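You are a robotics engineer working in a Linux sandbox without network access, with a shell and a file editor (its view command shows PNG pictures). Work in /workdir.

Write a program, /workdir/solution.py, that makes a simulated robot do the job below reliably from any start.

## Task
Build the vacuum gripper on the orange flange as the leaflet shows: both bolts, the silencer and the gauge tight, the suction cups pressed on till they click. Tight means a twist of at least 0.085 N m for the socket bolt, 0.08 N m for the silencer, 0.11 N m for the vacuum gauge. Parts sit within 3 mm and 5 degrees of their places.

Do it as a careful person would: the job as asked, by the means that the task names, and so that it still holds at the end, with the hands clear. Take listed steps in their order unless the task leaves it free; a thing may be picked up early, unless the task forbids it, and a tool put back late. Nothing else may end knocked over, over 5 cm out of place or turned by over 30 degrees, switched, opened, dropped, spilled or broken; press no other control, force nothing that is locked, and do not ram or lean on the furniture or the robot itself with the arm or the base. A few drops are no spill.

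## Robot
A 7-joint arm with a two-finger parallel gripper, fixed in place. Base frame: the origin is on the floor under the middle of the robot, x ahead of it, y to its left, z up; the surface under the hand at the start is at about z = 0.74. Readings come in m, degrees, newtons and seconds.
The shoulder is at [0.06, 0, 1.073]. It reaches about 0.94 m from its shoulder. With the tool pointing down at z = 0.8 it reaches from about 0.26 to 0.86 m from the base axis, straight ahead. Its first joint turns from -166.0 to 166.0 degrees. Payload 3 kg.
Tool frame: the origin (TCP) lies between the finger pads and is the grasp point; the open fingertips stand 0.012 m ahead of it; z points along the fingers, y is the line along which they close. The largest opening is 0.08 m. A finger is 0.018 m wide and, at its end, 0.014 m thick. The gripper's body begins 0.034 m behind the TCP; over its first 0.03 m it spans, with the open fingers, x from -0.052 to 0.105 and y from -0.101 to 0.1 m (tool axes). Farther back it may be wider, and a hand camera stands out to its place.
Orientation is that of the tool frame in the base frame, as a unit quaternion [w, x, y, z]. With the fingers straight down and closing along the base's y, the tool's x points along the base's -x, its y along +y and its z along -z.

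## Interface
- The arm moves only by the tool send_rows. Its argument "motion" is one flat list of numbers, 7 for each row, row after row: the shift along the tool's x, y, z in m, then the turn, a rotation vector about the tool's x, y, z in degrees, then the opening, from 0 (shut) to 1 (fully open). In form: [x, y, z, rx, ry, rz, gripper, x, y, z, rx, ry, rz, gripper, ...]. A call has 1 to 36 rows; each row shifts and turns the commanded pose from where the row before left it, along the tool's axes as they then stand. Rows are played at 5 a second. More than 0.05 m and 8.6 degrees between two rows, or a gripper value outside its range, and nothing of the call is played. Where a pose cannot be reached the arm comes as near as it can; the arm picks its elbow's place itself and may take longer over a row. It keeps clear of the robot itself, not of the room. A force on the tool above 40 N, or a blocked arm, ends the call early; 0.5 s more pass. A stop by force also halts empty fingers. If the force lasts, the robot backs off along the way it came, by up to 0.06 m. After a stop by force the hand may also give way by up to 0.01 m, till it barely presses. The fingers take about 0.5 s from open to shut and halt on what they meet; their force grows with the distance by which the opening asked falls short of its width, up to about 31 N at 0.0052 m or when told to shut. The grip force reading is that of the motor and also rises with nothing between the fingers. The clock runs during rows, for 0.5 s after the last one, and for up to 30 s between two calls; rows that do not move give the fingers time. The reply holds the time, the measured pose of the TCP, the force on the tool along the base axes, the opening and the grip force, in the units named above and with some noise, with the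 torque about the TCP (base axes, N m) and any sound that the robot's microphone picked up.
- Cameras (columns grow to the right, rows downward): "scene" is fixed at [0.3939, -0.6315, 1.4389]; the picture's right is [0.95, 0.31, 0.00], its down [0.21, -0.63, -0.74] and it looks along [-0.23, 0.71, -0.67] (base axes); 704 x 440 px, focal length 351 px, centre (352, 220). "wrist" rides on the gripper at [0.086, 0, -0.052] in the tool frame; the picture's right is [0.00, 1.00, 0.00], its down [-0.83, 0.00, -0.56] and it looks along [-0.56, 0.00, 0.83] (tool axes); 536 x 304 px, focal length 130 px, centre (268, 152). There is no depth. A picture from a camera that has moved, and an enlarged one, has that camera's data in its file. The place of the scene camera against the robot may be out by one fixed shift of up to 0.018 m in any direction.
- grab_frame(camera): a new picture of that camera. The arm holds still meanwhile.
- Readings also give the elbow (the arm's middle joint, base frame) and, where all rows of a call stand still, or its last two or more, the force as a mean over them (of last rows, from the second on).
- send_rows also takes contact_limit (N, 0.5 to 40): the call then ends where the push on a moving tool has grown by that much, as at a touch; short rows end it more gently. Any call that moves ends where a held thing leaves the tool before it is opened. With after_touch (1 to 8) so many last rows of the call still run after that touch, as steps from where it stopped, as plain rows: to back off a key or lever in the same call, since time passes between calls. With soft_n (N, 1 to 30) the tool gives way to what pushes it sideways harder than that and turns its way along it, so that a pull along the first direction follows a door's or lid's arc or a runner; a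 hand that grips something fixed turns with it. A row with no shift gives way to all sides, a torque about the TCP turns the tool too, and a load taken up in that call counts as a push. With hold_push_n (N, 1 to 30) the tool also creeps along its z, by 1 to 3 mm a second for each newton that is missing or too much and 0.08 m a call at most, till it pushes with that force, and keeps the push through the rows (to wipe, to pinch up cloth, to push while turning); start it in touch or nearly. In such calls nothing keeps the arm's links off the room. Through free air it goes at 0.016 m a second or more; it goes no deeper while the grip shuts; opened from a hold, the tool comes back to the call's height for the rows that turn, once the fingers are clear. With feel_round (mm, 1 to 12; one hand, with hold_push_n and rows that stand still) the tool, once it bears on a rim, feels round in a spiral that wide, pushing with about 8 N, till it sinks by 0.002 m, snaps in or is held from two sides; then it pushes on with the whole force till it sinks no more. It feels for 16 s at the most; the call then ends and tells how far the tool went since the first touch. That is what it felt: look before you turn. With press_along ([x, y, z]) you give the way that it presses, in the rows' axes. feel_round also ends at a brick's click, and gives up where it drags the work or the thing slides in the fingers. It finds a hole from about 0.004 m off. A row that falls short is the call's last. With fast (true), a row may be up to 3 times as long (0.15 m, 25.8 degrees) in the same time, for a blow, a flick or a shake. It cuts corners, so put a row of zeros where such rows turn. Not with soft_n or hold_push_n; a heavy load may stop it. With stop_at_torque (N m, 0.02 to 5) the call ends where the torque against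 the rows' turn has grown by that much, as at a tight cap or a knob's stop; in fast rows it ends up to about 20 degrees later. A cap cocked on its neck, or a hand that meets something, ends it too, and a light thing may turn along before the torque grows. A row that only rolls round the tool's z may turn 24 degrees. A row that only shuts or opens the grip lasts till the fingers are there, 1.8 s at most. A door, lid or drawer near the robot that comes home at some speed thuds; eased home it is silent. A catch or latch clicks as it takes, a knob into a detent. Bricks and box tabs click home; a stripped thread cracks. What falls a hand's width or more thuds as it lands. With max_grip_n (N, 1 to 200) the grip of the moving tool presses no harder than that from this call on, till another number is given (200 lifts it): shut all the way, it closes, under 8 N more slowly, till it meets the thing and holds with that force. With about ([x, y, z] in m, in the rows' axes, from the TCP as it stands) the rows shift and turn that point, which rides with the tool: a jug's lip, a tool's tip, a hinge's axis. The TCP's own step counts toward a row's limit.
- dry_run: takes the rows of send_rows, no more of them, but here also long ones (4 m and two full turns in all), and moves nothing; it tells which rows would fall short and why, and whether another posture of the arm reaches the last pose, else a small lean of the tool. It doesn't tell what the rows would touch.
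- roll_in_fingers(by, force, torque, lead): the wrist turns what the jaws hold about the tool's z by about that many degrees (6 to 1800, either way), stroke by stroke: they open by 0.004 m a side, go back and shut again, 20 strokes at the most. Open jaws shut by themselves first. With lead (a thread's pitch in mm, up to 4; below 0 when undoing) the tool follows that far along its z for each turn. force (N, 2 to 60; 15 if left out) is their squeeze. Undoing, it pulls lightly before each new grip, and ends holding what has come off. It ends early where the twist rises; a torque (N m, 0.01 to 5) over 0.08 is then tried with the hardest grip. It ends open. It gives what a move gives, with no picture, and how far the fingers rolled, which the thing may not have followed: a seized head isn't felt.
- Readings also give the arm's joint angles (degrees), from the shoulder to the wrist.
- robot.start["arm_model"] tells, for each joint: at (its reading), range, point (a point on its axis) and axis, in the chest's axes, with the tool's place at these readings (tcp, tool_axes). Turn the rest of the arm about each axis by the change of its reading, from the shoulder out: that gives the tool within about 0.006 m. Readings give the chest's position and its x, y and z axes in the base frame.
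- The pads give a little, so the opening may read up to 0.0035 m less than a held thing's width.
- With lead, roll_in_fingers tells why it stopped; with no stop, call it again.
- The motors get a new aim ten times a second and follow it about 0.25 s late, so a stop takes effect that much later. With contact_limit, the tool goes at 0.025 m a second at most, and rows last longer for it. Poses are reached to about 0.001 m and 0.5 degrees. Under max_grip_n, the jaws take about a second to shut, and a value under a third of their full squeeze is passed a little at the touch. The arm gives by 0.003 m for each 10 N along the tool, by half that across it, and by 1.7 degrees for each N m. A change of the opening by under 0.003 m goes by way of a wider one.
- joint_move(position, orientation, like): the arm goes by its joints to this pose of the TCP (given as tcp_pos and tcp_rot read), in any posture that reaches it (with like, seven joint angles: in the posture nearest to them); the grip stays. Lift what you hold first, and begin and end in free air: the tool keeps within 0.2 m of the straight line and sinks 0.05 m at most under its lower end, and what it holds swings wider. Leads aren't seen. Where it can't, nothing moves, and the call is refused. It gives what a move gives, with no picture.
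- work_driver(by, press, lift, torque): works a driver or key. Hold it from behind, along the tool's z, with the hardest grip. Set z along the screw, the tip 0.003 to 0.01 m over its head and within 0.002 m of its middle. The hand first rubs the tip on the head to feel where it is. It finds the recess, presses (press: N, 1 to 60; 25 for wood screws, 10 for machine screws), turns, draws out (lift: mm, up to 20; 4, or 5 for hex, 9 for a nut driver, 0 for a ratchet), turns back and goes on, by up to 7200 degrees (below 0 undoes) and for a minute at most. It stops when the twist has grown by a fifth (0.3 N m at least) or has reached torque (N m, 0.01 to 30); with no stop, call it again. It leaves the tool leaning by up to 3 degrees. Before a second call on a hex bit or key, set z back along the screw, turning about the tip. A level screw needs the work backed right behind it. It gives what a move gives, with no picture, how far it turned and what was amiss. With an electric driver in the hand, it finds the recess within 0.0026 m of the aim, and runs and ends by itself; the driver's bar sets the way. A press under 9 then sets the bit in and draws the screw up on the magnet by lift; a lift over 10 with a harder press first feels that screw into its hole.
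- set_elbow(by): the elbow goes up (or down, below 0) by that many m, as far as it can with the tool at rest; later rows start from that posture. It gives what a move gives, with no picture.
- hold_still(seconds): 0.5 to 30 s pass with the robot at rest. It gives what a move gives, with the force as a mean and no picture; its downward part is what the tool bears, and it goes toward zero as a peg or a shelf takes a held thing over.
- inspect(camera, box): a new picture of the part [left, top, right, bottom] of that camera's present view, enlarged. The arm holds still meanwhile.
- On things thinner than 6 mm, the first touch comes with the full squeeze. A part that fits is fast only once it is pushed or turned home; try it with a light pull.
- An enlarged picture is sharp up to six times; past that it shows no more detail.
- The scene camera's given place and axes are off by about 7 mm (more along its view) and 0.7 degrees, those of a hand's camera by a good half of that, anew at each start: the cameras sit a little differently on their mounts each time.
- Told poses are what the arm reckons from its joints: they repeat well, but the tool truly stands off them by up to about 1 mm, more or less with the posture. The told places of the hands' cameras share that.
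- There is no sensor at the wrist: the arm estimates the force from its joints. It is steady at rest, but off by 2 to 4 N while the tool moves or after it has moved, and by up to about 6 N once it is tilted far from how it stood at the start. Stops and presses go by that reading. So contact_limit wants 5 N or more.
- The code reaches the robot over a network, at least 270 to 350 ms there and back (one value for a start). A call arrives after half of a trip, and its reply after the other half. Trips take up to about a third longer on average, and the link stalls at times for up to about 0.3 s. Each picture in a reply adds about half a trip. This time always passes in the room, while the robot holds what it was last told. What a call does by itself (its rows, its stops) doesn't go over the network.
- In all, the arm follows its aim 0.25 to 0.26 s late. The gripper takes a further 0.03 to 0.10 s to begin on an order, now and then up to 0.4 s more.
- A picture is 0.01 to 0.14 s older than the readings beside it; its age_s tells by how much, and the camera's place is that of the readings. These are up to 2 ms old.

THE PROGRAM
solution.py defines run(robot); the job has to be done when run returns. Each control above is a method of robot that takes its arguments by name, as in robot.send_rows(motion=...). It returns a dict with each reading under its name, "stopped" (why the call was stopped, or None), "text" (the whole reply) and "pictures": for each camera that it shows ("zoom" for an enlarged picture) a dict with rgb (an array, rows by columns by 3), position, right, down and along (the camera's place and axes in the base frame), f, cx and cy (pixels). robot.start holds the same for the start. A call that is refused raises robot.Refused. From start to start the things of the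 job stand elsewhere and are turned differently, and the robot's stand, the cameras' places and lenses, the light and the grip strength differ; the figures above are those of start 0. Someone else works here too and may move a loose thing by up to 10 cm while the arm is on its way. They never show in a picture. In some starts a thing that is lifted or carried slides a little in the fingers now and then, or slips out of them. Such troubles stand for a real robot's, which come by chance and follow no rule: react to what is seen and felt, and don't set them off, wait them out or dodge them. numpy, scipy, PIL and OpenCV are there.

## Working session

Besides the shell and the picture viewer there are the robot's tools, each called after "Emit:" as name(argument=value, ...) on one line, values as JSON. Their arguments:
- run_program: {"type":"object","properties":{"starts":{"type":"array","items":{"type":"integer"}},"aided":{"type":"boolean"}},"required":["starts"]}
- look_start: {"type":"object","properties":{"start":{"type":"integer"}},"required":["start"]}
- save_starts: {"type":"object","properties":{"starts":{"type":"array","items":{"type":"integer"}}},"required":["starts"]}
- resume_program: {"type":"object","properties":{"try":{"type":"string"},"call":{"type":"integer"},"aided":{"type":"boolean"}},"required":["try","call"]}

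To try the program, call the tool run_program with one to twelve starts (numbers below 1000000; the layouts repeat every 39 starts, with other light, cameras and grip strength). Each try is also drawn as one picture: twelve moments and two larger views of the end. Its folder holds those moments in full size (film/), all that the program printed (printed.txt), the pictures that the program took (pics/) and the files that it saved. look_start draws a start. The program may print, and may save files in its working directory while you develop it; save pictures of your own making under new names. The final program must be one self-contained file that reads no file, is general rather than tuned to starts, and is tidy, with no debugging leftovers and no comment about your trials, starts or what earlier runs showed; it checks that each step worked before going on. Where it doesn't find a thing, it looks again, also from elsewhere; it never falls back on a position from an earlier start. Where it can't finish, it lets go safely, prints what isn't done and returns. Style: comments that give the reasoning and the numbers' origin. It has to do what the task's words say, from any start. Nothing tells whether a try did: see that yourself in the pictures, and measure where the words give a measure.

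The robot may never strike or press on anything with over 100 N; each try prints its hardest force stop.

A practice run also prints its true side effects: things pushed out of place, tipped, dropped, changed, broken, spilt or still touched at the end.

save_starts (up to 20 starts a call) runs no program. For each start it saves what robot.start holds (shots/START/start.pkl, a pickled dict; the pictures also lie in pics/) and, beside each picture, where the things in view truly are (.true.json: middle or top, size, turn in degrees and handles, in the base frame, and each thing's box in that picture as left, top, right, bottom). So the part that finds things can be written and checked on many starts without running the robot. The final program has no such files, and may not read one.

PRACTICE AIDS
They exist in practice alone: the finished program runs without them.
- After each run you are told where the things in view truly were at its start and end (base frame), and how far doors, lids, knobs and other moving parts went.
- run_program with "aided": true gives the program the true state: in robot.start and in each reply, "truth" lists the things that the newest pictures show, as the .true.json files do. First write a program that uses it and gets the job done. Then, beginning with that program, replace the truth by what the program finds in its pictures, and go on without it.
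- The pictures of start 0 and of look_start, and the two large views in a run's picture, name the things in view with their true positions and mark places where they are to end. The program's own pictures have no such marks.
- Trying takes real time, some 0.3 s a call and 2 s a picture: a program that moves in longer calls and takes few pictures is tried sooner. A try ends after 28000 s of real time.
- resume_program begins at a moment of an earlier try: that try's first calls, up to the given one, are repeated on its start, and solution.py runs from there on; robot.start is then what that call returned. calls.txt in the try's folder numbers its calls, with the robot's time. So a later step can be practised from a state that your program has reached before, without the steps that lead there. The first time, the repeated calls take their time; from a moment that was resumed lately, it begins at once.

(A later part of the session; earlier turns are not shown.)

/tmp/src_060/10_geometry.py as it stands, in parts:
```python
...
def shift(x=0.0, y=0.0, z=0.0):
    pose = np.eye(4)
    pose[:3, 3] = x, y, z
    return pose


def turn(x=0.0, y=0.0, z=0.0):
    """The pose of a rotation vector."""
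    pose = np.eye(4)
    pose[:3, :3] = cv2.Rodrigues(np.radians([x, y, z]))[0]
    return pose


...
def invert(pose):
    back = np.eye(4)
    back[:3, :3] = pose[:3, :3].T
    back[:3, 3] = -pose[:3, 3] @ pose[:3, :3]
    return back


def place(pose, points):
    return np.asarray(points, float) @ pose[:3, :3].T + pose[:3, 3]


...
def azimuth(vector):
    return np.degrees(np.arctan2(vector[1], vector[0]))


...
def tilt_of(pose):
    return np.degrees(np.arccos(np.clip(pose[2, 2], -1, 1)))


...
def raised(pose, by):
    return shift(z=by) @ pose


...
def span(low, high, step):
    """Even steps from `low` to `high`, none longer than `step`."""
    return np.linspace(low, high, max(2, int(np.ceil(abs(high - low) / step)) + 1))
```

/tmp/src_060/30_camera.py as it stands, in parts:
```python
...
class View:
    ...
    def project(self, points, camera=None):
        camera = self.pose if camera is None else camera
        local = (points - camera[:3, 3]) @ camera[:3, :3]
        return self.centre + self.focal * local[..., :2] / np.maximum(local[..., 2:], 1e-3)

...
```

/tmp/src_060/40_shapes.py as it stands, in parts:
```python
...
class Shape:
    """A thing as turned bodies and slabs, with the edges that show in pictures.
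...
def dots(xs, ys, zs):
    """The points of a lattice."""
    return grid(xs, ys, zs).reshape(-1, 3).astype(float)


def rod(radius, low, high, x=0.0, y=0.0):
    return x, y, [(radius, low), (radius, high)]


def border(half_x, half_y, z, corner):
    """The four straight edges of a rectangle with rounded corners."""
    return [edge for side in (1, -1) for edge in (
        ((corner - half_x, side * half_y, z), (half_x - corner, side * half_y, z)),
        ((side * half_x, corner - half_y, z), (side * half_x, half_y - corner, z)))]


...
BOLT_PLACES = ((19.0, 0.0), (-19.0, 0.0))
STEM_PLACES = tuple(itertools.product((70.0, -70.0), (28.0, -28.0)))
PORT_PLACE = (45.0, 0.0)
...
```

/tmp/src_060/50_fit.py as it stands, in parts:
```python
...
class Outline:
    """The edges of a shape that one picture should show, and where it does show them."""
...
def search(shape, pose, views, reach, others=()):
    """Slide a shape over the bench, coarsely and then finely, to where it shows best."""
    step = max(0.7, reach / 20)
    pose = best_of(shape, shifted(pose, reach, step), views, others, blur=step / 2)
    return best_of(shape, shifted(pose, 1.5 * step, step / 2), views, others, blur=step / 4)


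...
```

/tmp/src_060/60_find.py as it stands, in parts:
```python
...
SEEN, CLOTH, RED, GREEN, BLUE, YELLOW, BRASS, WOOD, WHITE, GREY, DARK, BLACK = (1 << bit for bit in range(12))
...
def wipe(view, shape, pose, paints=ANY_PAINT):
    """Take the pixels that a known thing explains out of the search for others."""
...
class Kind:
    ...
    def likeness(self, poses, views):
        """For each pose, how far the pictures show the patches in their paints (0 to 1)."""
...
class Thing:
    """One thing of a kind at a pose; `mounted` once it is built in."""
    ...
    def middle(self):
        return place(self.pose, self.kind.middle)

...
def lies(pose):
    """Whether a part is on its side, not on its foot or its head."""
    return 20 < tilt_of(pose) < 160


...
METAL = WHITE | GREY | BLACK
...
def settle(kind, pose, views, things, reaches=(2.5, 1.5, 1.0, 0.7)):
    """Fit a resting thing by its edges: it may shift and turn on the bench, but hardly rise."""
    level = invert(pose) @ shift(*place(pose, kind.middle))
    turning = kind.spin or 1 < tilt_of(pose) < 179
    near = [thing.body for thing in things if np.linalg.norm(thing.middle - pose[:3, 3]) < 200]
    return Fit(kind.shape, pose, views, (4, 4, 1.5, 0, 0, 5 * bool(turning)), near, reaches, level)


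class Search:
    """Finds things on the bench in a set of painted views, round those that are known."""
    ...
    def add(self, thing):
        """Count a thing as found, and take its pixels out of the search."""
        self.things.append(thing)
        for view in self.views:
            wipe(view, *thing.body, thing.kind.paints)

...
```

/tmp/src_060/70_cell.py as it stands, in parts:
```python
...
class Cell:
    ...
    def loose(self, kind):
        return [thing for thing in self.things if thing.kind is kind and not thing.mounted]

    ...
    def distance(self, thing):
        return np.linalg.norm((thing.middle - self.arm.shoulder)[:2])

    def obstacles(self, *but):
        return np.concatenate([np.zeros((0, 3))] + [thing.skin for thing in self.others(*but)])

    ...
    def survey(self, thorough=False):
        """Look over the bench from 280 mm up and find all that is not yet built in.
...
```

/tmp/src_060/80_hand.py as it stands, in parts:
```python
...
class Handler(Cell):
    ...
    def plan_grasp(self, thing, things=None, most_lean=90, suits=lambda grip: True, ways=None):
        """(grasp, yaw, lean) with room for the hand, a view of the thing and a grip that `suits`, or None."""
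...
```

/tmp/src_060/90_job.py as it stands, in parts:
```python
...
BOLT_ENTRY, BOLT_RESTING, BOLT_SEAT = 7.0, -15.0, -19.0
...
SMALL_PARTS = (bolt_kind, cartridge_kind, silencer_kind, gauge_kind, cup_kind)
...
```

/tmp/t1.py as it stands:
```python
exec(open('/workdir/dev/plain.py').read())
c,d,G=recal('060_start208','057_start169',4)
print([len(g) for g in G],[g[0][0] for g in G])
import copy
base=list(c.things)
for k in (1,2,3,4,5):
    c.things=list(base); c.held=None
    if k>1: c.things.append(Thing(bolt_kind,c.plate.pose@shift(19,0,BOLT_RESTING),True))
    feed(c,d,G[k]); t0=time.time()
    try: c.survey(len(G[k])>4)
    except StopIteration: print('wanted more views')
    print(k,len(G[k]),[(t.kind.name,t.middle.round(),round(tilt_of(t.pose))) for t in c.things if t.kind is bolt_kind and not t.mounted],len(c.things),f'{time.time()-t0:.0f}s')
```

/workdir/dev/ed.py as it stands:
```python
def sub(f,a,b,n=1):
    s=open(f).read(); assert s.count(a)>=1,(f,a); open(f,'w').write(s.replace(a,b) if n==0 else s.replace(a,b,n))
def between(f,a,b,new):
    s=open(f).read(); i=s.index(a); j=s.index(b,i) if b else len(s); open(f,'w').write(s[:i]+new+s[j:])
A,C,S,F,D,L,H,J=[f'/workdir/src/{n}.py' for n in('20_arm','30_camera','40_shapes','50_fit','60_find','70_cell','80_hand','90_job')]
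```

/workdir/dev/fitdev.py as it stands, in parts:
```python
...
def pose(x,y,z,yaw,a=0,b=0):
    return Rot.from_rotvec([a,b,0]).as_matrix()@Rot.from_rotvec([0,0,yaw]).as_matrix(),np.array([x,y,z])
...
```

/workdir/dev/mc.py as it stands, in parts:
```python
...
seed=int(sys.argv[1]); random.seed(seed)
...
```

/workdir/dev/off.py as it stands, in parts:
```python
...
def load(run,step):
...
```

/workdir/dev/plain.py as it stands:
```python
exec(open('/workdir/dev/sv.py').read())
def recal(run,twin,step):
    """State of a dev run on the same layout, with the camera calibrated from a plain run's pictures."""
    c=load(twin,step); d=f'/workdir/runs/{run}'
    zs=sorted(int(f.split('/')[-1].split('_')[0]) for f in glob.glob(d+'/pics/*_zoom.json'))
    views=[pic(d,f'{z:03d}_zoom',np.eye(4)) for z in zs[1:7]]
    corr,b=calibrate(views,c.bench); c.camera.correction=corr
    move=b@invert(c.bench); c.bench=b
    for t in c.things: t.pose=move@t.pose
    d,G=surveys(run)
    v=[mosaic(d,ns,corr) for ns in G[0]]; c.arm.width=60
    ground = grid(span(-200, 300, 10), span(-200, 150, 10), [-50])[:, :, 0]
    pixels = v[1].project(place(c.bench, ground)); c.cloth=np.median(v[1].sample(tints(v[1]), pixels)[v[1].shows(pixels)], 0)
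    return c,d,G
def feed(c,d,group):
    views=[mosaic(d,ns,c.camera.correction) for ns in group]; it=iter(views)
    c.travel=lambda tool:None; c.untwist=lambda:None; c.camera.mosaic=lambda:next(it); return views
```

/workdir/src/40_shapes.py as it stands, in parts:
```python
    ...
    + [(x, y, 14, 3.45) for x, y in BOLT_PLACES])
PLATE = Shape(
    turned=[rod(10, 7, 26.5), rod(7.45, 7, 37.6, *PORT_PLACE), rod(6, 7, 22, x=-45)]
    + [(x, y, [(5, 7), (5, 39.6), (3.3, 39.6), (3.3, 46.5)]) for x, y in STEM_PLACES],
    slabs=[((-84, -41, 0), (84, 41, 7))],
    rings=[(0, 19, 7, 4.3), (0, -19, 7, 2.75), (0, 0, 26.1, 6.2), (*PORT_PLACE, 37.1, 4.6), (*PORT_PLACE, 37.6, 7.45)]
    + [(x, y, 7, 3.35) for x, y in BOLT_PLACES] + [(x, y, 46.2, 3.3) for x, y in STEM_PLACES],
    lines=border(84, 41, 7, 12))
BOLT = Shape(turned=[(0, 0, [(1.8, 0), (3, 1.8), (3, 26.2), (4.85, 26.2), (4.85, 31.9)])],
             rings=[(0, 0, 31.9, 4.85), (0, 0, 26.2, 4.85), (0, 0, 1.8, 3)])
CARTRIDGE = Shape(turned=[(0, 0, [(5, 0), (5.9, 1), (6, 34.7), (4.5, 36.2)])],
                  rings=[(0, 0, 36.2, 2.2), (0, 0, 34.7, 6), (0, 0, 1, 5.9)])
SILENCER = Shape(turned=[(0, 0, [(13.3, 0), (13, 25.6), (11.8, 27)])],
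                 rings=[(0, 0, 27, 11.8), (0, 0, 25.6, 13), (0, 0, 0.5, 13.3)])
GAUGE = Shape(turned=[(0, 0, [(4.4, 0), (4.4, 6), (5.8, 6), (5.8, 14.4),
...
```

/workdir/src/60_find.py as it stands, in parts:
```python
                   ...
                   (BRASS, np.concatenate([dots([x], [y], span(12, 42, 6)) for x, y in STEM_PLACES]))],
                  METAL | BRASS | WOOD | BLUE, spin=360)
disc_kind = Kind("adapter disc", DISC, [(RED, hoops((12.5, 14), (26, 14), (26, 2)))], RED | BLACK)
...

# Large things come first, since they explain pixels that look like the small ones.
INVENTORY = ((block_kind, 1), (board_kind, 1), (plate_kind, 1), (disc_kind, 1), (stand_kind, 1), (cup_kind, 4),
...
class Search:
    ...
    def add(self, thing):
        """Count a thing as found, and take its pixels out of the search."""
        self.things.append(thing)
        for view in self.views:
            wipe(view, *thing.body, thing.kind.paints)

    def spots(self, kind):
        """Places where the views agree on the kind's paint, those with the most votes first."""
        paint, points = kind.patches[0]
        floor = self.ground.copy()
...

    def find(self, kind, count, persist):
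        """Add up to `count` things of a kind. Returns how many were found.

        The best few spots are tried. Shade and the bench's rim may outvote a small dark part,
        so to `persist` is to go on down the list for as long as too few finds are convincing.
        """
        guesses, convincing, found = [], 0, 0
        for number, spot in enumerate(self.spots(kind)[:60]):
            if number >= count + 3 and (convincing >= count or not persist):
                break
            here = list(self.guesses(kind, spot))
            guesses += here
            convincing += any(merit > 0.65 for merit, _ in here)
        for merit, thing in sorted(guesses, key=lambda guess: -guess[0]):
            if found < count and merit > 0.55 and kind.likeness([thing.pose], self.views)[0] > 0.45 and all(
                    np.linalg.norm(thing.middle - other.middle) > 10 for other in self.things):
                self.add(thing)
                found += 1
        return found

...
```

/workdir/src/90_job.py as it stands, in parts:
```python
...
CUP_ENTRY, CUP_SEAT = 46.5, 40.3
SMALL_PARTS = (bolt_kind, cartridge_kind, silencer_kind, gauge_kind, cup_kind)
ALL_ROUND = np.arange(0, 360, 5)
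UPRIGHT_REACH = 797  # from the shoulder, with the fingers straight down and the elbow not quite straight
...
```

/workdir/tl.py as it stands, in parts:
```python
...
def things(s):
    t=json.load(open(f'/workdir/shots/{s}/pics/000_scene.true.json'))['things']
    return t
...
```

```bash
cd /workdir; cat > /tmp/p.py <<'E'
exec(open('/workdir/dev/ed.py').read())
sub(S,'''PLATE = Shape(
    turned=[rod(10, 7, 26.5), rod(7.45, 7, 37.6, *PORT_PLACE), rod(6, 7, 22, x=-45)]
    + [(x, y, [(5, 7), (5, 39.6), (3.3, 39.6), (3.3, 46.5)]) for x, y in STEM_PLACES],
    slabs=[((-84, -41, 0), (84, 41, 7))],
''','''PLATE_FITTINGS = ([rod(10, 7, 26.5), rod(7.45, 7, 37.6, *PORT_PLACE), rod(6, 7, 22, x=-45)]
                  + [(x, y, [(5, 7), (5, 39.6), (3.3, 39.6), (3.3, 46.5)]) for x, y in STEM_PLACES])
PLATE = Shape(
    turned=PLATE_FITTINGS, slabs=[((-84, -41, 0), (84, 41, 7))],
''')
sub(S,'''    lines=border(84, 41, 7, 12))
''','''    lines=border(84, 41, 7, 12))
# All of the plate that is not its bare top: the fittings, the holes and the rim.
PLATE_TRIM = Shape(
    turned=PLATE_FITTINGS + [rod(3.5, 6, 7, *spot) for x, y in BOLT_PLACES for spot in ((x, y), (y, x))],
    slabs=[((x - 1, -41, 0), (x + 1, 41, 7)) for x in (83, -83)]
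    + [((-84, y - 1, 0), (84, y + 1, 7)) for y in (40, -40)])
''')
sub(D,'''                  METAL | BRASS | WOOD | BLUE, spin=360)''','''                  WHITE | GREY | BRASS | WOOD, spin=360)''')
sub(D,'''            wipe(view, *thing.body, thing.kind.paints)
''','''            wipe(view, *thing.body, thing.kind.paints)
            if thing.kind is plate_kind:
                # What is black or blue on its bare top is left in, for that is a part which has dropped there.
                wipe(view, PLATE_TRIM, thing.pose, BLACK | BLUE)
''')
E
python3 /tmp/p.py; python3 /tmp/t1.py; grep -n "def span" -A6 src/10_geometry.py
```

```text
[4, 4, 4, 4, 50, 4, 10] [25, 202, 300, 333, 361, 646, 677]
1 4 [('socket bolt', array([343., 445., 756.]), 0), ('socket bolt', array([467., 467., 815.]), 86)] 17 6s
2 4 [('socket bolt', array([533., 506., 756.]), 0)] 17 6s
wanted more views
3 4 [] 16 7s
4 50 [('socket bolt', array([467., 468., 815.]), 86)] 17 27s
5 4 [('socket bolt', array([468., 469., 815.]), 86)] 17 7s
106:def span(low, high, step):
107-    """Even steps from `low` to `high`, none longer than `step`."""
108-    return np.linspace(low, high, max(2, int(np.ceil(abs(high - low) / step)) + 1))
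109-
110-
```

```bash
cd /workdir; cat > /tmp/t2.py <<'E'
exec(open('/workdir/dev/plain.py').read())
c,d,G=recal('060_start208','057_start169',4)
base=list(c.things); og=Search.guesses; ims=[]
def g(self,kind,spot):
    out=list(og(self,kind,spot))
    if kind is bolt_kind: print('   ',spot.round(),[(round(m,2),t.middle.round().tolist(),round(tilt_of(t.pose))) for m,t in out if m>.4])
    return out
Search.guesses=g
for k in (1,2,3):
    c.things=list(base); c.held=None
    if k>1: c.things.append(Thing(bolt_kind,c.plate.pose@shift(19,0,BOLT_RESTING),True))
    vs=feed(c,d,G[k]); print(k)
    try: c.survey(len(G[k])>4)
    except StopIteration: print('wanted more views')
    if k>1:
      for v in vs:
        u,w=v.project(np.array([[467,468,815.]]))[0].astype(int); pad=100
        rgb=np.pad(v.rgb,((pad,pad),(pad,pad),(0,0))); P=np.pad(v.paints,pad)
        cr=rgb[w+pad-60:w+pad+60,u+pad-90:u+pad+90]; p=P[w+pad-60:w+pad+60,u+pad-90:u+pad+90]
        m=np.zeros_like(cr); m[p>0]=(90,90,160); m[p&BLACK>0]=(255,0,0)
        ims.append(cv2.resize(np.vstack([cr,m]),None,fx=2,fy=2,interpolation=cv2.INTER_NEAREST))
Image.fromarray(np.vstack([np.hstack(ims[:4]),np.hstack(ims[4:])]).astype(np.uint8)).save('/tmp/a.png')
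E
python3 /tmp/t2.py
```

```text
1
    [342. 445. 740.] [(np.float64(1.17), [343.0, 445.0, 756.0], 0), (np.float64(0.56), [341.0, 447.0, 756.0], 180)]
    [456. 462. 811.] [(np.float64(0.51), [458.0, 464.0, 827.0], 0), (np.float64(0.51), [456.0, 463.0, 827.0], 180), (np.float64(0.87), [467.0, 467.0, 815.0], 86)]
    [548. 498. 740.] [(np.float64(0.52), [534.0, 505.0, 756.0], 0), (np.float64(0.4), [532.0, 511.0, 744.0], 86)]
    [533. 512. 740.] [(np.float64(0.49), [534.0, 505.0, 756.0], 0), (np.float64(0.49), [527.0, 514.0, 744.0], 86)]
    [535. 510. 740.] [(np.float64(0.5), [534.0, 505.0, 756.0], 0), (np.float64(0.42), [536.0, 507.0, 756.0], 180), (np.float64(0.49), [528.0, 513.0, 744.0], 86)]
2
    [548. 498. 740.] [(np.float64(0.56), [533.0, 506.0, 756.0], 0), (np.float64(0.44), [534.0, 508.0, 756.0], 180), (np.float64(0.46), [540.0, 508.0, 744.0], 86)]
    [971. 523. 740.] [(np.float64(0.43), [972.0, 524.0, 756.0], 0)]
    [952. 508. 740.] []
    [969. 521. 740.] [(np.float64(0.44), [971.0, 523.0, 756.0], 0)]
3
    [958. 510. 740.] []
    [960. 512. 740.] []
    [962. 514. 740.] []
    [965. 516. 740.] []
wanted more views
```

View /tmp/a.png

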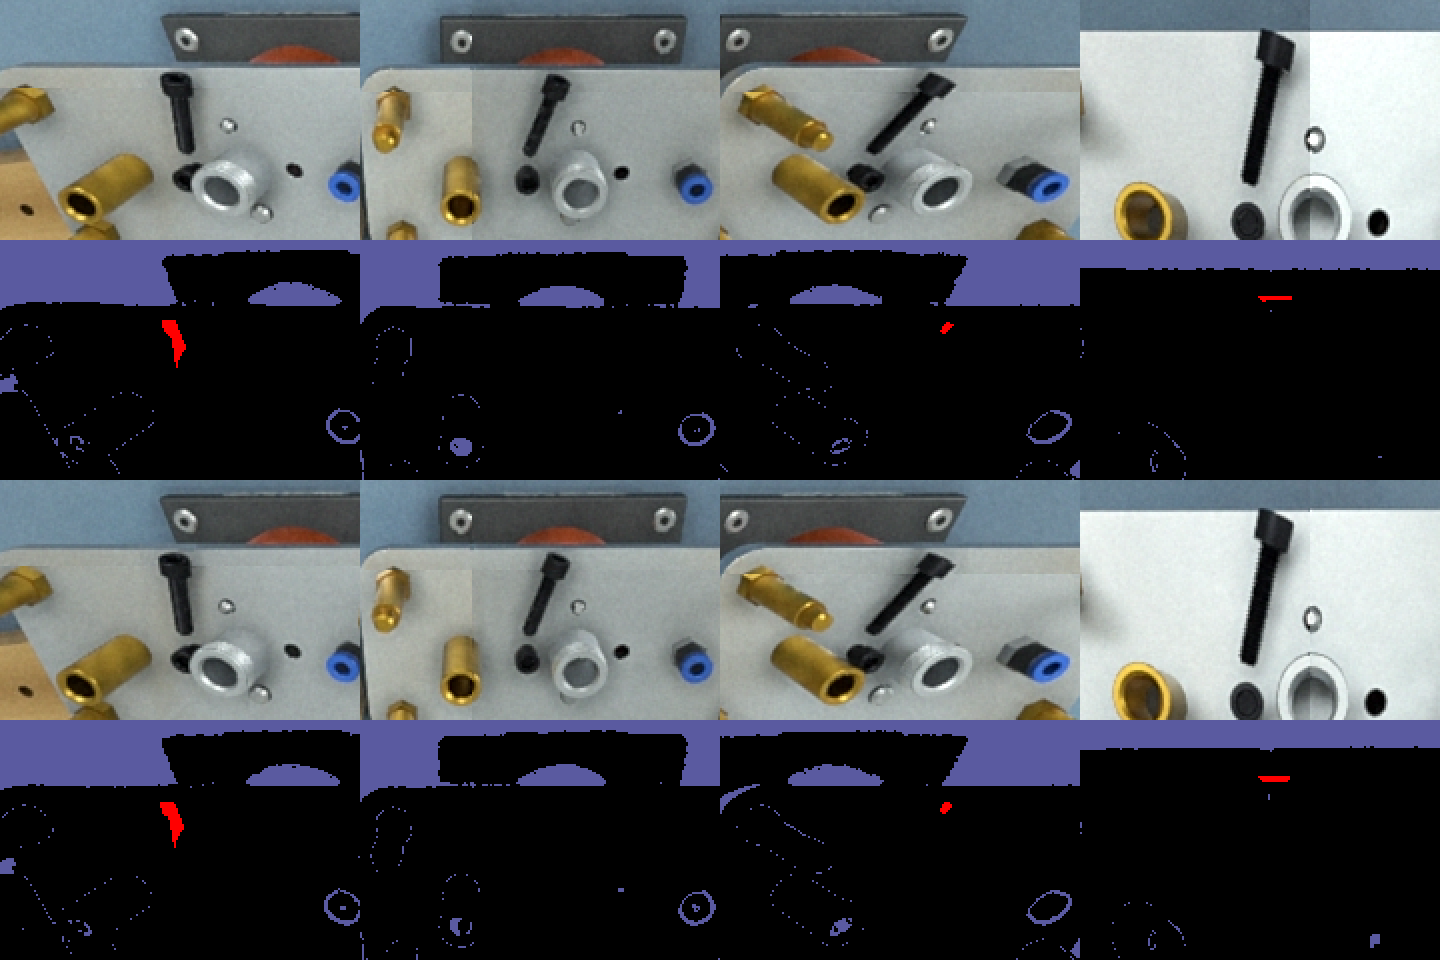

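```bash
cd /workdir; cp /tmp/src_060/*.py src/; cat > /tmp/p.py <<'E'
exec(open('/workdir/dev/ed.py').read())
sub(D,'''    def find(self, kind, count, persist):
''','''    def guesses_on(self, plate, kind):
        """(merit, thing) for a part that may have dropped on the plate, where paints tell little and edges must do."""
        top = plate.pose @ shift(z=PLATE.slabs[0][1, 2])
        spots = place(top, dots(span(-82, 82, 2), span(-40, 40, 2), [0]))
        built = np.concatenate([thing.skin for thing in self.things if thing.mounted])
        built = cKDTree(built[built[:, 2] > top[2, 3] + 2])
        for rest in kind.rests:
            best = []
            for angle in range(0, 360, 12) if lies(rest) else [0]:
                # Its axis keeps clear of all that stands on the plate.
                axis = place(turn(z=angle) @ rest, dots([0], [0], span(0, kind.shape.length, 5)))
                free = spots[built.query(spots[:, None] + axis, distance_upper_bound=4)[0].min(1) > 4]
                poses = [shift(*spot) @ turn(z=angle) @ rest for spot in free]
                middle = shift(*top[:3, 3]) @ turn(z=angle) @ rest
                scores = sum(Outline(kind.shape, middle, view).scores(poses, 0.8) for view in self.views)
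                best.append((scores.max(), angle, poses[scores.argmax()]))
            for _, _, pose in sorted(best, reverse=True)[:4]:
                fit = settle(kind, pose, self.views, self.things)
                yield fit.support, Thing(kind, raised(fit.pose, pose[2, 3] - fit.pose[2, 3]))

    def find(self, kind, count, persist):
''')
E
python3 /tmp/p.py; cat > /tmp/t3.py <<'E'
exec(open('/workdir/dev/plain.py').read())
c,d,G=recal('060_start208','057_start169',4)
base=list(c.things)
for k in (1,2,5):
    c.things=list(base); c.held=None
    if k>1: c.things.append(Thing(bolt_kind,c.plate.pose@shift(19,0,BOLT_RESTING),True))
    vs=feed(c,d,G[k]); print(k)
    try: c.survey(len(G[k])>4)
    except StopIteration: print('wanted more views')
    for kind in SMALL_PARTS[:4]:
        t0=time.time(); g=sorted(c.search.guesses_on(c.plate,kind),key=lambda g:-g[0])
        print('  ',kind.name,[(round(float(m),2),t.middle.round().astype(int).tolist(),round(tilt_of(t.pose)),round(float(kind.likeness([t.pose],vs)[0]),2)) for m,t in g[:4]],f'{time.time()-t0:.0f}s')
E
python3 /tmp/t3.py; cat dev/dbg.py dev/x1.py
```

```text
1
   socket bolt [(0.79, [467, 467, 815], 86, 0.5), (0.78, [467, 467, 815], 86, 0.5), (0.5, [465, 466, 815], 86, 0.5), (0.46, [465, 469, 815], 86, 0.5)] 4s
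   ejector cartridge [(0.46, [468, 466, 817], 90, 0.5), (0.41, [462, 469, 817], 90, 0.33), (0.4, [464, 468, 817], 90, 0.35), (0.39, [463, 468, 817], 90, 0.35)] 4s
   silencer [(0.33, [471, 451, 825], 90, 0.21), (0.32, [463, 478, 825], 90, 0.5), (0.31, [458, 475, 825], 90, 0.5), (0.29, [526, 461, 825], 0, 0.4)] 6s
   vacuum gauge [(0.34, [462, 460, 826], 90, 0.27), (0.33, [468, 475, 826], 90, 0.5), (0.33, [468, 467, 826], 90, 0.5), (0.32, [466, 473, 826], 90, 0.5)] 13s
2
   socket bolt [(0.78, [466, 467, 815], 86, 0.5), (0.77, [466, 467, 815], 86, 0.5), (0.53, [464, 469, 815], 86, 0.5), (0.46, [464, 466, 815], 86, 0.46)] 4s
   ejector cartridge [(0.44, [467, 467, 817], 90, 0.5), (0.44, [463, 468, 817], 90, 0.35), (0.43, [462, 470, 817], 90, 0.31), (0.42, [463, 468, 817], 90, 0.35)] 4s
   silencer [(0.38, [481, 472, 825], 90, 0.45), (0.34, [470, 452, 825], 90, 0.21), (0.32, [462, 477, 825], 90, 0.5), (0.28, [453, 469, 825], 90, 0.21)] 6s
   vacuum gauge [(0.37, [466, 473, 826], 90, 0.5), (0.37, [496, 495, 822], 55, 0.43), (0.35, [459, 480, 822], 55, 0.5), (0.35, [474, 480, 826], 90, 0.5)] 12s
5
wanted more views
   socket bolt [(0.73, [466, 468, 815], 86, 0.5), (0.72, [466, 468, 815], 86, 0.5), (0.46, [464, 470, 815], 86, 0.5), (0.46, [464, 466, 815], 86, 0.46)] 3s
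   ejector cartridge [(0.45, [462, 470, 817], 90, 0.31), (0.44, [461, 470, 817], 90, 0.31), (0.43, [463, 469, 817], 90, 0.35), (0.4, [542, 452, 829], 180, 0.15)] 3s
   silencer [(0.36, [467, 481, 825], 90, 0.5), (0.33, [506, 478, 825], 90, 0.34), (0.33, [471, 452, 825], 90, 0.21), (0.32, [482, 467, 825], 90, 0.37)] 5s
   vacuum gauge [(0.36, [470, 474, 826], 90, 0.5), (0.35, [495, 499, 822], 55, 0.27), (0.34, [474, 478, 826], 90, 0.5), (0.34, [461, 461, 826], 90, 0.28)] 12s
import pickle, time as _time
from PIL import Image as _Image
DBG=[]
def dump(name,obj): pickle.dump(obj,open(name+'.pkl','wb'))
def overlay(fit,name=None):
    ims=[]
    for o in fit.outlines:
        im=cv2.resize(o.view.rgb,None,fx=2,fy=2,interpolation=cv2.INTER_CUBIC)
        for a,g in zip(o.drawn(fit.pose)[0],o.borne_out(fit.pose)):
            cv2.circle(im,(int(round((a[0]*2+.5)*16)),int(round((a[1]*2+.5)*16))),16,(255,255,0) if g else (255,0,255),-1,cv2.LINE_AA,4)
        ims.append(im)
    if name: _Image.fromarray(np.hstack(ims)).save(name+'.jpg',quality=88)
    return ims

def old_key(c,S):
    if 'key_seat' in S['d']:
        for t in c.loose(key_kind): t.pose=t.pose@turn(z=90)
import inspect as _inspect, os as _os
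np.set_printoptions(suppress=True,precision=2,linewidth=200)
N=[0]; QUIET=[False]; _LOG=open('log.txt','w',buffering=1)
def log(*a): print(*a,file=_LOG)
_fit0=Fit.__init__
def _fit(self,shape,*a,**k):
    _fit0(self,shape,*a,**k)
    fr=_inspect.currentframe().f_back
    names=[]
    while fr and len(names)<3: names.append(fr.f_code.co_name); fr=fr.f_back
    if any(n in('settle','calibrate','find_flange') for n in names): return
    tag=[n for n in names if not n.startswith('<')][0]
    nm=[k for k,v in globals().items() if v is shape]
    N[0]+=1; overlay(self,f'o{N[0]:03d}_{tag}'); log(f' o{N[0]}',tag,*nm[:1],f'{self.support:.2f}',np.r_[(self.pose-a[0])[:3,3],rotation_of(self.pose@invert(a[0]))].round(1))
Fit.__init__=_fit
CALLS=[0]
def txt(r):
    L=[l for l in r['text'].split('\n') if not l.startswith(('joint angles','elbow','chest','t:','tcp_rot','truth','joints allow','stopped in row'))]
    log('    ','; '.join(L)[:600])
_call0=Arm.call
def _call(self,name,**k):
    r=_call0(self,name,**k)
    extra={a:b for a,b in k.items() if a!='motion'}
    keys=set(r)-{'t','tcp_pos','tcp_rot','wrist_force','moment','width','grasp_force','joint angles','elbow','chest position','chest axes','stopped','text','pictures','mean force','truth',"joints allow a turn about the tool's z of"}; keys={k for k in keys if not k.startswith('stopped in')}
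    if name not in('send_rows','hold_still') or (extra and 'max_grip_n' not in extra and 'seconds' not in extra) or r['stopped'] or keys:
        log(f"  t={r['t']}",name,extra,'STOP:'+r['stopped'][:60] if r['stopped'] else ''); txt(r)
    return r
Arm.call=_call
_h0=Arm.home_in
def _h(self,goal,back,point=(0,0,0),within=.35):
    t=self.reply['t']; _h0(self,goal,back,point,within); log('  home_in',(place(self.pose,point)-place(goal,point)).round(2),f"{self.reply['t']-t:.1f}s")
Arm.home_in=_h
def snap(c,t,spread=(.5,.5,3,1,1,0)):
    v=c.look_at(t.body)
    f=Fit(t.kind.shape,t.pose,[v],spread,c.near(t,t.middle)); return f
def shot(c,name,*bodies):
    _Image.fromarray(c.look_at(*bodies).rgb).save(name+'.jpg')

import traceback as _tb
class _Proxy:
    def __init__(s,r): s.r=r; s.start=r.start; s.Refused=r.Refused
    def __getattr__(s,n):
        f=getattr(s.r,n)
        def g(**k):
            CALLS[0]+=1
            return f(**k)
        return g
def _nm(x): return x.kind.name if isinstance(x,Thing) else x.name if isinstance(x,Kind) else ''
def _trace(cls,name,show=None):
    f=getattr(cls,name)
    def g(self,*a,**k):
        log(f"> {name.replace('close_on','pick')} {' '.join(filter(None,map(_nm,a)))} t={self.arm.reply['t']:.0f} call={CALLS[0]}",*(show(self,*a) if show else ()))
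        return f(self,*a,**k)
    setattr(cls,name,g)
_trace(Handler,'close_on',lambda s,t,p:(t.middle.round(0),f'tilt {tilt_of(t.pose):.0f} yaw {p[1]:.0f} lean {p[2]} depth {p[0].depth}'+' ROUGH'*p[0].rough))
for _n in ('put_down','bring','let_go'): _trace(Handler,_n)
_trace(Handler,'slide',lambda s,t,p,st:(st.round(),))
for _n in ('recover','make_room','draw_nearer'): _trace(Job,_n)
_s0=Cell.survey
def _s(self,*a,**k):
    log(f"> survey t={self.arm.reply['t']:.0f}"); _s0(self,*a,**k); N[0]+=1
    if self.search:
        ims=[]
        for v in self.search.views:
            im=v.rgb.copy()
            for t in self.things:
                if t is self.held: continue
                p=v.project(t.middle); cv2.circle(im,(int(p[0]),int(p[1])),10,(255,255,0),1); cv2.putText(im,t.kind.name.split()[-1][:4],(int(p[0])+10,int(p[1])),0,.45,(255,255,0),1)
            ims.append(im)
        ims+=[ims[0]*0]*(len(ims)%2)
        _Image.fromarray(np.vstack([np.hstack(ims[i:i+2]) for i in range(0,len(ims),2)])).save(f'o{N[0]:03d}_survey.jpg',quality=85)
    for t in self.things:
        if not t.mounted: log('    ',t.kind.name,t.middle.round(0),f'tilt {tilt_of(t.pose):.0f}',f"{getattr(t,'merit',0):.2f}")
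Cell.survey=_s
_ho=Job.height_over
def _hov(self,b,t,h):
    r=_ho(self,b,t,h); log('  height',t.kind.name,r and round(r,2),'want',(invert(b.pose)@t.pose)[2,3].round(1)); return r
Job.height_over=_hov
_tw=Job.twist_home
def _twh(self,o):
    t=self.arm.reply['t']; r=_tw(self,o); log('  twist borne',round(r,2),f"{self.arm.reply['t']-t:.0f}s"); return r
Job.twist_home=_twh
_T0=Trouble.__init__
def _T(self,*a):
    _T0(self,*a); log('!! TROUBLE',*a,[f.name for f in _tb.extract_stack()[:-1] if not f.name.startswith(('_','g','<'))][-4:])
Trouble.__init__=_T
def store(c,name):
    st=c.arm.robot.start
    K=lambda t:None if t is None else c.things.index(t)
    d={k:v for k,v in c.__dict__.items() if k not in('arm','camera','things','search','flange','held','plate','grasp')}
    dump(name,dict(corr=c.camera.correction,mount=c.camera.mount,things=[(t.kind.name,t.pose,t.mounted,{k:v for k,v in t.__dict__.items() if k not in('kind','pose','mounted')}) for t in c.things],d=d,
        model={k:st[k] for k in ('arm_model','chest position')},aim=c.arm.aim,opening=c.arm.opening,held=K(c.held),plate=K(c.plate),grasp=c.grasp and c.grasp.__dict__,calls=CALLS[0],step=STEP[0],
        area=c.search and np.packbits(c.search.area)))
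STEP=[0]; STOP=[99]
_a0=Job.attempt
def _a(self,name,step,given):
    STEP[0]=[n for n,_,_ in self.steps()].index(name)
    if STEP[0]<FIRST[0]: return True
    if STEP[0]>=STOP[0]: return False
    log(f"==== {STEP[0]} {name} t={self.arm.reply['t']:.0f} call={CALLS[0]}",np.round(self.arm.reply['joint angles'])); store(self,f'state{STEP[0]:02d}')
    return _a0(self,name,step,given)
Job.attempt=_a
FIRST=[0]
def restore(robot,blob):
    import base64,zlib
    S=pickle.loads(zlib.decompress(base64.b64decode(blob)))
    CALLS[0]=S['calls']; r=robot.hold_still(seconds=.5)
    robot.start={**r,**S['model'],'pictures':robot.grab_frame(camera='wrist')['pictures']}
    c=Job(robot); c.camera.misses={-i:[0]*6 for i in range(1,50)}; c.camera.mount=c.camera.first_mount=S.get('mount',shift(86.4,0,-52)@turn(y=-34.17)@turn(z=90)); c.camera.correction=S['corr']; c.arm.aim=S['aim']; c.arm.opening=S['opening']; c.__dict__.update(S['d'])
    K={k.name:k for k in list(globals().values()) if isinstance(k,Kind)}
    for n,p,m,e in S['things']:
        t=Thing(K[n],p,m); t.__dict__.update(e); c.things.append(t)
    c.flange=c.things[0]
    old_key(c,S)
    for k in('held','plate'): setattr(c,k,None if S[k] is None else c.things[S[k]])
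    if S['grasp']: c.grasp=Grasp(0,0,0); c.grasp.__dict__.update(S['grasp'])
    if S['area'] is not None:
        c.search=Search.__new__(Search); c.search.ground=place(c.flange.pose if c.bench is None else c.bench, grid(span(-600, 700, 3.), span(-400, 450, 3.), [-50])[:, :, 0])
        sh=c.search.ground.shape[:2]; c.search.area=np.unpackbits(S['area'])[:sh[0]*sh[1]].reshape(sh)>0
    FIRST[0]=S['step']
    if c.bench is None: c.bench=c.flange.pose
    if 'homes' in S['d']: c.trails={k:[v] for k,v in S['d']['homes'].items()}
    return c
def run(robot):
    robot=_Proxy(robot)
    try:
        c=restore(robot,BLOB) if 'BLOB' in globals() else Job(robot)
        globals().get('experiment',Job.work)(c)
        log('END t=',c.arm.reply['t'])
    except Exception:
        log(_tb.format_exc()); print(_tb.format_exc()[-600:])
```

```bash
cd /workdir; cat > /tmp/p.py <<'E'
exec(open('/workdir/dev/ed.py').read())
between(D,'''    def guesses_on(self, plate, kind):''','''    def find(self, kind, count, persist):''','''    def find_on(self, plate, kind):
        """Add a part that has dropped on the plate, if there is one. Paints tell little there, so edges must do."""
        top = plate.pose @ shift(z=PLATE.slabs[0][1, 2])
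        spots = place(top, dots(span(-82, 82, 2), span(-40, 40, 2), [0]))
        taken = np.concatenate([thing.skin for thing in self.things])
        taken, fits = cKDTree(taken[taken[:, 2] > top[2, 3] + 2]), []
        for rest in kind.rests:
            best = []
            for angle in range(0, 360, 12) if lies(rest) else [0]:
                # Its axis keeps clear of all that stands on the plate.
                turned = turn(z=angle) @ rest
                axis = place(turned, dots([0], [0], span(0, kind.shape.length, 5)))
                poses = [shift(*spot) @ turned for spot in spots[taken.query(spots[:, None] + axis)[0].min(1) > 4]]
                scores = sum(Outline(kind.shape, shift(*top[:3, 3]) @ turned, view).scores(poses, 0.8)
                             for view in self.views)
                best.append((scores.max(), angle, poses[scores.argmax()]))
            fits += [(settle(kind, pose, self.views, self.things), pose[2, 3]) for _, _, pose in sorted(best)[-4:]]
        fit, height = max(fits, key=lambda pair: pair[0].support)
        if fit.support > 0.6:
            self.add(Thing(kind, raised(fit.pose, height - fit.pose[2, 3])))
        return fit.support > 0.6

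''')
sub(D,'''            convincing += any(merit > 0.65 for merit, _ in here)
''','''            convincing += any(merit > 0.65 for merit, _ in here)
        if convincing < count and kind in SMALL_PARTS:
            found = sum(self.find_on(plate, kind) for plate in self.things[:] if plate.kind is plate_kind)
''')
sub(J,'''SMALL_PARTS = (bolt_kind, cartridge_kind, silencer_kind, gauge_kind, cup_kind)
''','')
sub(D,'''# Large things come first,''','''SMALL_PARTS = (bolt_kind, cartridge_kind, silencer_kind, gauge_kind, cup_kind)
# Large things come first,''')
E
python3 /tmp/p.py; python3 /tmp/t1.py
cat > dev/mcp.py <<'E'
exec(open('/workdir/dev/mc.py').read().split("def case")[0])
cases=[(bolt_kind,4),(bolt_kind,5),(bolt_kind,4),(bolt_kind,5),(cartridge_kind,9),(silencer_kind,10),(gauge_kind,11),(cup_kind,12),(cup_kind,14),(cup_kind,15)]
def case(n):
    random.seed(n)
    run=random.choice(runs); kind,step=random.choice(cases); c=load(run,step); c.trails={}
    if c.held or not c.loose(kind): return None
    t=random.choice(c.loose(kind)); pts=c.obstacles(t); top=c.plate.pose[2,3]+7; tree=cKDTree(pts[pts[:,2]>top+1.5])
    rest=random.choice([r for r in kind.rests if lies(r) or random.random()<(.1 if kind in(bolt_kind,cartridge_kind) else .6)])
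    for _ in range(200):
        l=(random.uniform(-78,78),random.uniform(-36,36),7)
        pose=shift(*place(c.plate.pose,l))@turn(z=random.uniform(0,360))@rest
        sk=place(pose,kind.skin); loc=place(invert(c.plate.pose),sk); low=loc[loc[:,2]<7.6]
        if tree.query(sk)[0].min()>1.5 and (np.abs(low[:,:2])<[84,41]).all(): break
    else: return None
    t.pose=pose
    return run,kind,step,c,t,rest,np.array(l[:2]),tree.query(sk)[0].min()
if __name__=='__main__':
  for n in (range(seed,seed+40) if len(sys.argv)<3 else map(int,sys.argv[2:])):
    r=case(n)
    if not r: continue
    run,kind,step,c,t,rest,xy,gp=r; d0=c.distance(t)
    t0=time.time(); p=c.plan_grasp(t)
    print(n,run,step,kind.name,f'{tilt_of(rest):.0f}',xy.round(),f'head {azimuth((invert(c.plate.pose)@t.pose)[:,2]):.0f} out {d0:.0f} gap {gp:.0f}:',p and (p[0].depth,p[0].rough,p[2]),f'{time.time()-t0:.0f}s',flush=True)
E
timeout 550 python3 dev/mcp.py 0
```

```text
[4, 4, 4, 4, 50, 4, 10] [25, 202, 300, 333, 361, 646, 677]
1 4 [('socket bolt', array([343., 445., 756.]), 0), ('socket bolt', array([612., 452., 744.]), 86)] 17 7s
2 4 [('socket bolt', array([466., 467., 815.]), 86)] 17 11s
3 4 [('socket bolt', array([466., 467., 815.]), 86)] 17 11s
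4 50 [('socket bolt', array([466., 467., 815.]), 86)] 17 37s
5 4 [('socket bolt', array([466., 468., 815.]), 86)] 17 10s
0 050_start1136 11 vacuum gauge 55 [-22.  28.] head 169 out 665 gap 8: (10, False, 10) 0s
1 040_start118 15 suction cup 67 [-36.  22.] head -12 out 665 gap 4: (9, False, 10) 0s
2 040_start113 5 socket bolt 86 [-39. -21.] head 148 out 724 gap 4: (10, True, 0) 3s
3 041_start126 15 suction cup 67 [-72.  -0.] head -86 out 788 gap 5: (10, False, 30) 4s
4 041_start126 9 ejector cartridge 90 [-68.  -7.] head 151 out 780 gap 6: (10, True, 0) 0s
5 051_start147 9 ejector cartridge 90 [-39.  17.] head -78 out 676 gap 2: (10, True, 10) 1s
6 051_start144 5 socket bolt 180 [-20.  19.] head -127 out 715 gap 11: (9, False, 50) 1s
7 041_start131 4 socket bolt 180 [-21. -32.] head -42 out 615 gap 18: (7, False, 56) 0s
8 041_start125 10 silencer 0 [ -2. -22.] head 0 out 544 gap 2: (6, False, 0) 0s
9 050_start138 15 suction cup 0 [-26.  31.] head 0 out 658 gap 13: (9, False, 10) 1s
10 051_start144 4 socket bolt 86 [-18. -16.] head 18 out 680 gap 2: (10, True, 0) 3s
11 050_start137 14 suction cup 0 [ 46. -29.] head 0 out 616 gap 5: None 7s
12 050_start139 9 ejector cartridge 90 [-25. -21.] head -18 out 678 gap 5: (10, True, 10) 4s
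13 041_start127 9 ejector cartridge 90 [ 22. -23.] head 161 out 571 gap 2: None 6s
14 040_start116 15 suction cup 0 [ 25. -14.] head 0 out 503 gap 2: None 7s
15 041_start124 4 socket bolt 86 [-24.  31.] head -151 out 697 gap 16: (10, False, 0) 0s
16 050_start1058 12 suction cup 0 [-26. -26.] head 0 out 611 gap 9: (7, False, 10) 0s
17 050_start142 11 vacuum gauge 55 [ 9. 33.] head 165 out 635 gap 2: (5, True, 0) 1s
18 040_start121 5 socket bolt 86 [ 20. -23.] head -119 out 671 gap 6: (10, False, 10) 3s
19 051_start151 4 socket bolt 86 [43. 29.] head -172 out 584 gap 7: (10, True, 0) 3s
20 051_start151 4 socket bolt 86 [-28.  32.] head -18 out 639 gap 11: (10, False, 0) 0s
21 040_start120 11 vacuum gauge 180 [20. 24.] head -15 out 616 gap 3: (9, False, 45) 1s
22 040_start118 5 socket bolt 86 [-66. -17.] head 154 out 627 gap 5: (10, True, 0) 3s
23 041_start129 5 socket bolt 86 [-58. -22.] head -64 out 583 gap 6: (10, True, 0) 3s
24 051_start153 11 vacuum gauge 180 [41. 25.] head -168 out 617 gap 3: (9, False, 10) 1s
25 050_start1136 4 socket bolt 86 [-59.  13.] head 30 out 648 gap 9: (10, True, 0) 3s
26 041_start123 5 socket bolt 86 [21. 33.] head 175 out 710 gap 8: (10, True, 0) 3s
27 051_start149 12 suction cup 180 [-41.  23.] head 83 out 650 gap 4: (9, False, 10) 1s
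28 040_start117 4 socket bolt 86 [-45. -26.] head -166 out 577 gap 4: (10, False, 0) 0s
29 051_start143 5 socket bolt 86 [-27.   8.] head -74 out 701 gap 9: (10, True, 0) 3s
30 051_start122 9 ejector cartridge 90 [-70.  -9.] head 138 out 627 gap 4: (10, True, 0) 0s
31 040_start110 12 suction cup 180 [ 40. -25.] head 87 out 612 gap 5: (9, False, 10) 4s
32 040_start114 5 socket bolt 86 [-26. -32.] head 24 out 566 gap 11: (10, False, 0) 0s
33 051_start144 4 socket bolt 86 [-28.  13.] head -52 out 710 gap 5: (10, True, 0) 3s
34 050_start142 10 silencer 90 [17. 20.] head 0 out 627 gap 2: (9, True, -10) 1s
35 051_start143 10 silencer 90 [-33.  34.] head -21 out 728 gap 14: (10, True, 0) 0s
36 041_start132 4 socket bolt 86 [-39.  17.] head -69 out 657 gap 2: (10, True, 0) 3s
37 051_start151 15 suction cup 79 [-9. 33.] head 169 out 625 gap 4: (10, False, 0) 0s
38 051_start148 11 vacuum gauge 90 [72.  6.] head -100 out 690 gap 3: (5, True, 0) 1s
39 041_start124 9 ejector cartridge 0 [ 23. -18.] head 0 out 639 gap 8: (6, False, 0) 0s
```

```bash
cd /workdir; cat > /tmp/t2.py <<'E'
exec(open('/workdir/dev/plain.py').read())
c,d,G=recal('060_start208','057_start169',4)
base=list(c.things); og=Search.guesses; ims=[]
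def g(self,kind,spot):
    out=list(og(self,kind,spot))
    if kind in SMALL_PARTS: print('   ',kind.name,spot.round(),[(round(float(m),2),t.middle.round().tolist(),round(tilt_of(t.pose))) for m,t in out if m>.5])
    return out
Search.guesses=g
vs=feed(c,d,G[1]); c.survey()
for v in vs:
    u,w=v.project(np.array([[612,452,744.]]))[0].astype(int); pad=100
    rgb=np.pad(v.rgb,((pad,pad),(pad,pad),(0,0)))
    cr=rgb[w+pad-60:w+pad+60,u+pad-90:u+pad+90].copy(); cv2.circle(cr,(90,60),20,(255,255,0),1)
    ims.append(cv2.resize(cr,None,fx=2,fy=2))
Image.fromarray(np.hstack(ims).astype(np.uint8)).save('/tmp/a.png')
E
python3 /tmp/t2.py
```

```text
    suction cup [785. 366. 740.] [(1.05, [782.0, 366.0, 753.0], 0), (0.63, [783.0, 366.0, 753.0], 79), (0.68, [785.0, 365.0, 752.0], 67)]
    suction cup [490. 614. 740.] [(1.2, [490.0, 611.0, 753.0], 0), (0.61, [490.0, 619.0, 753.0], 180), (0.56, [492.0, 613.0, 753.0], 79), (0.56, [492.0, 612.0, 752.0], 67)]
    suction cup [571. 521. 740.] [(1.16, [568.0, 519.0, 753.0], 0), (0.54, [574.0, 522.0, 753.0], 180), (0.57, [577.0, 525.0, 752.0], 67)]
    suction cup [262. 521. 740.] [(1.13, [262.0, 520.0, 753.0], 0), (0.52, [262.0, 520.0, 753.0], 180)]
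    vacuum gauge [562. 623. 740.] [(0.74, [560.0, 620.0, 754.0], 0), (0.5, [564.0, 625.0, 754.0], 180), (0.55, [564.0, 624.0, 755.0], 90), (0.58, [565.0, 625.0, 751.0], 55)]
    vacuum gauge [632. 510. 740.] []
    vacuum gauge [ 414. 1072.  740.] []
    vacuum gauge [319. 981. 740.] []
    silencer [632. 510. 740.] [(1.1, [631.0, 510.0, 754.0], 0), (0.83, [629.0, 510.0, 753.0], 90)]
    silencer [ 437. 1099.  740.] []
    silencer [ 420. 1082.  740.] []
    silencer [ 380. 1046.  740.] []
    ejector cartridge [480. 311. 740.] [(1.14, [478.0, 314.0, 758.0], 0), (1.03, [478.0, 314.0, 758.0], 180)]
    socket bolt [342. 445. 740.] [(1.17, [343.0, 445.0, 756.0], 0), (0.56, [341.0, 447.0, 756.0], 180)]
    socket bolt [548. 498. 740.] [(0.53, [534.0, 505.0, 756.0], 0)]
    socket bolt [533. 512. 740.] []
    socket bolt [535. 510. 740.] []
    socket bolt [611. 455. 740.] [(0.69, [612.0, 452.0, 744.0], 86)]
```

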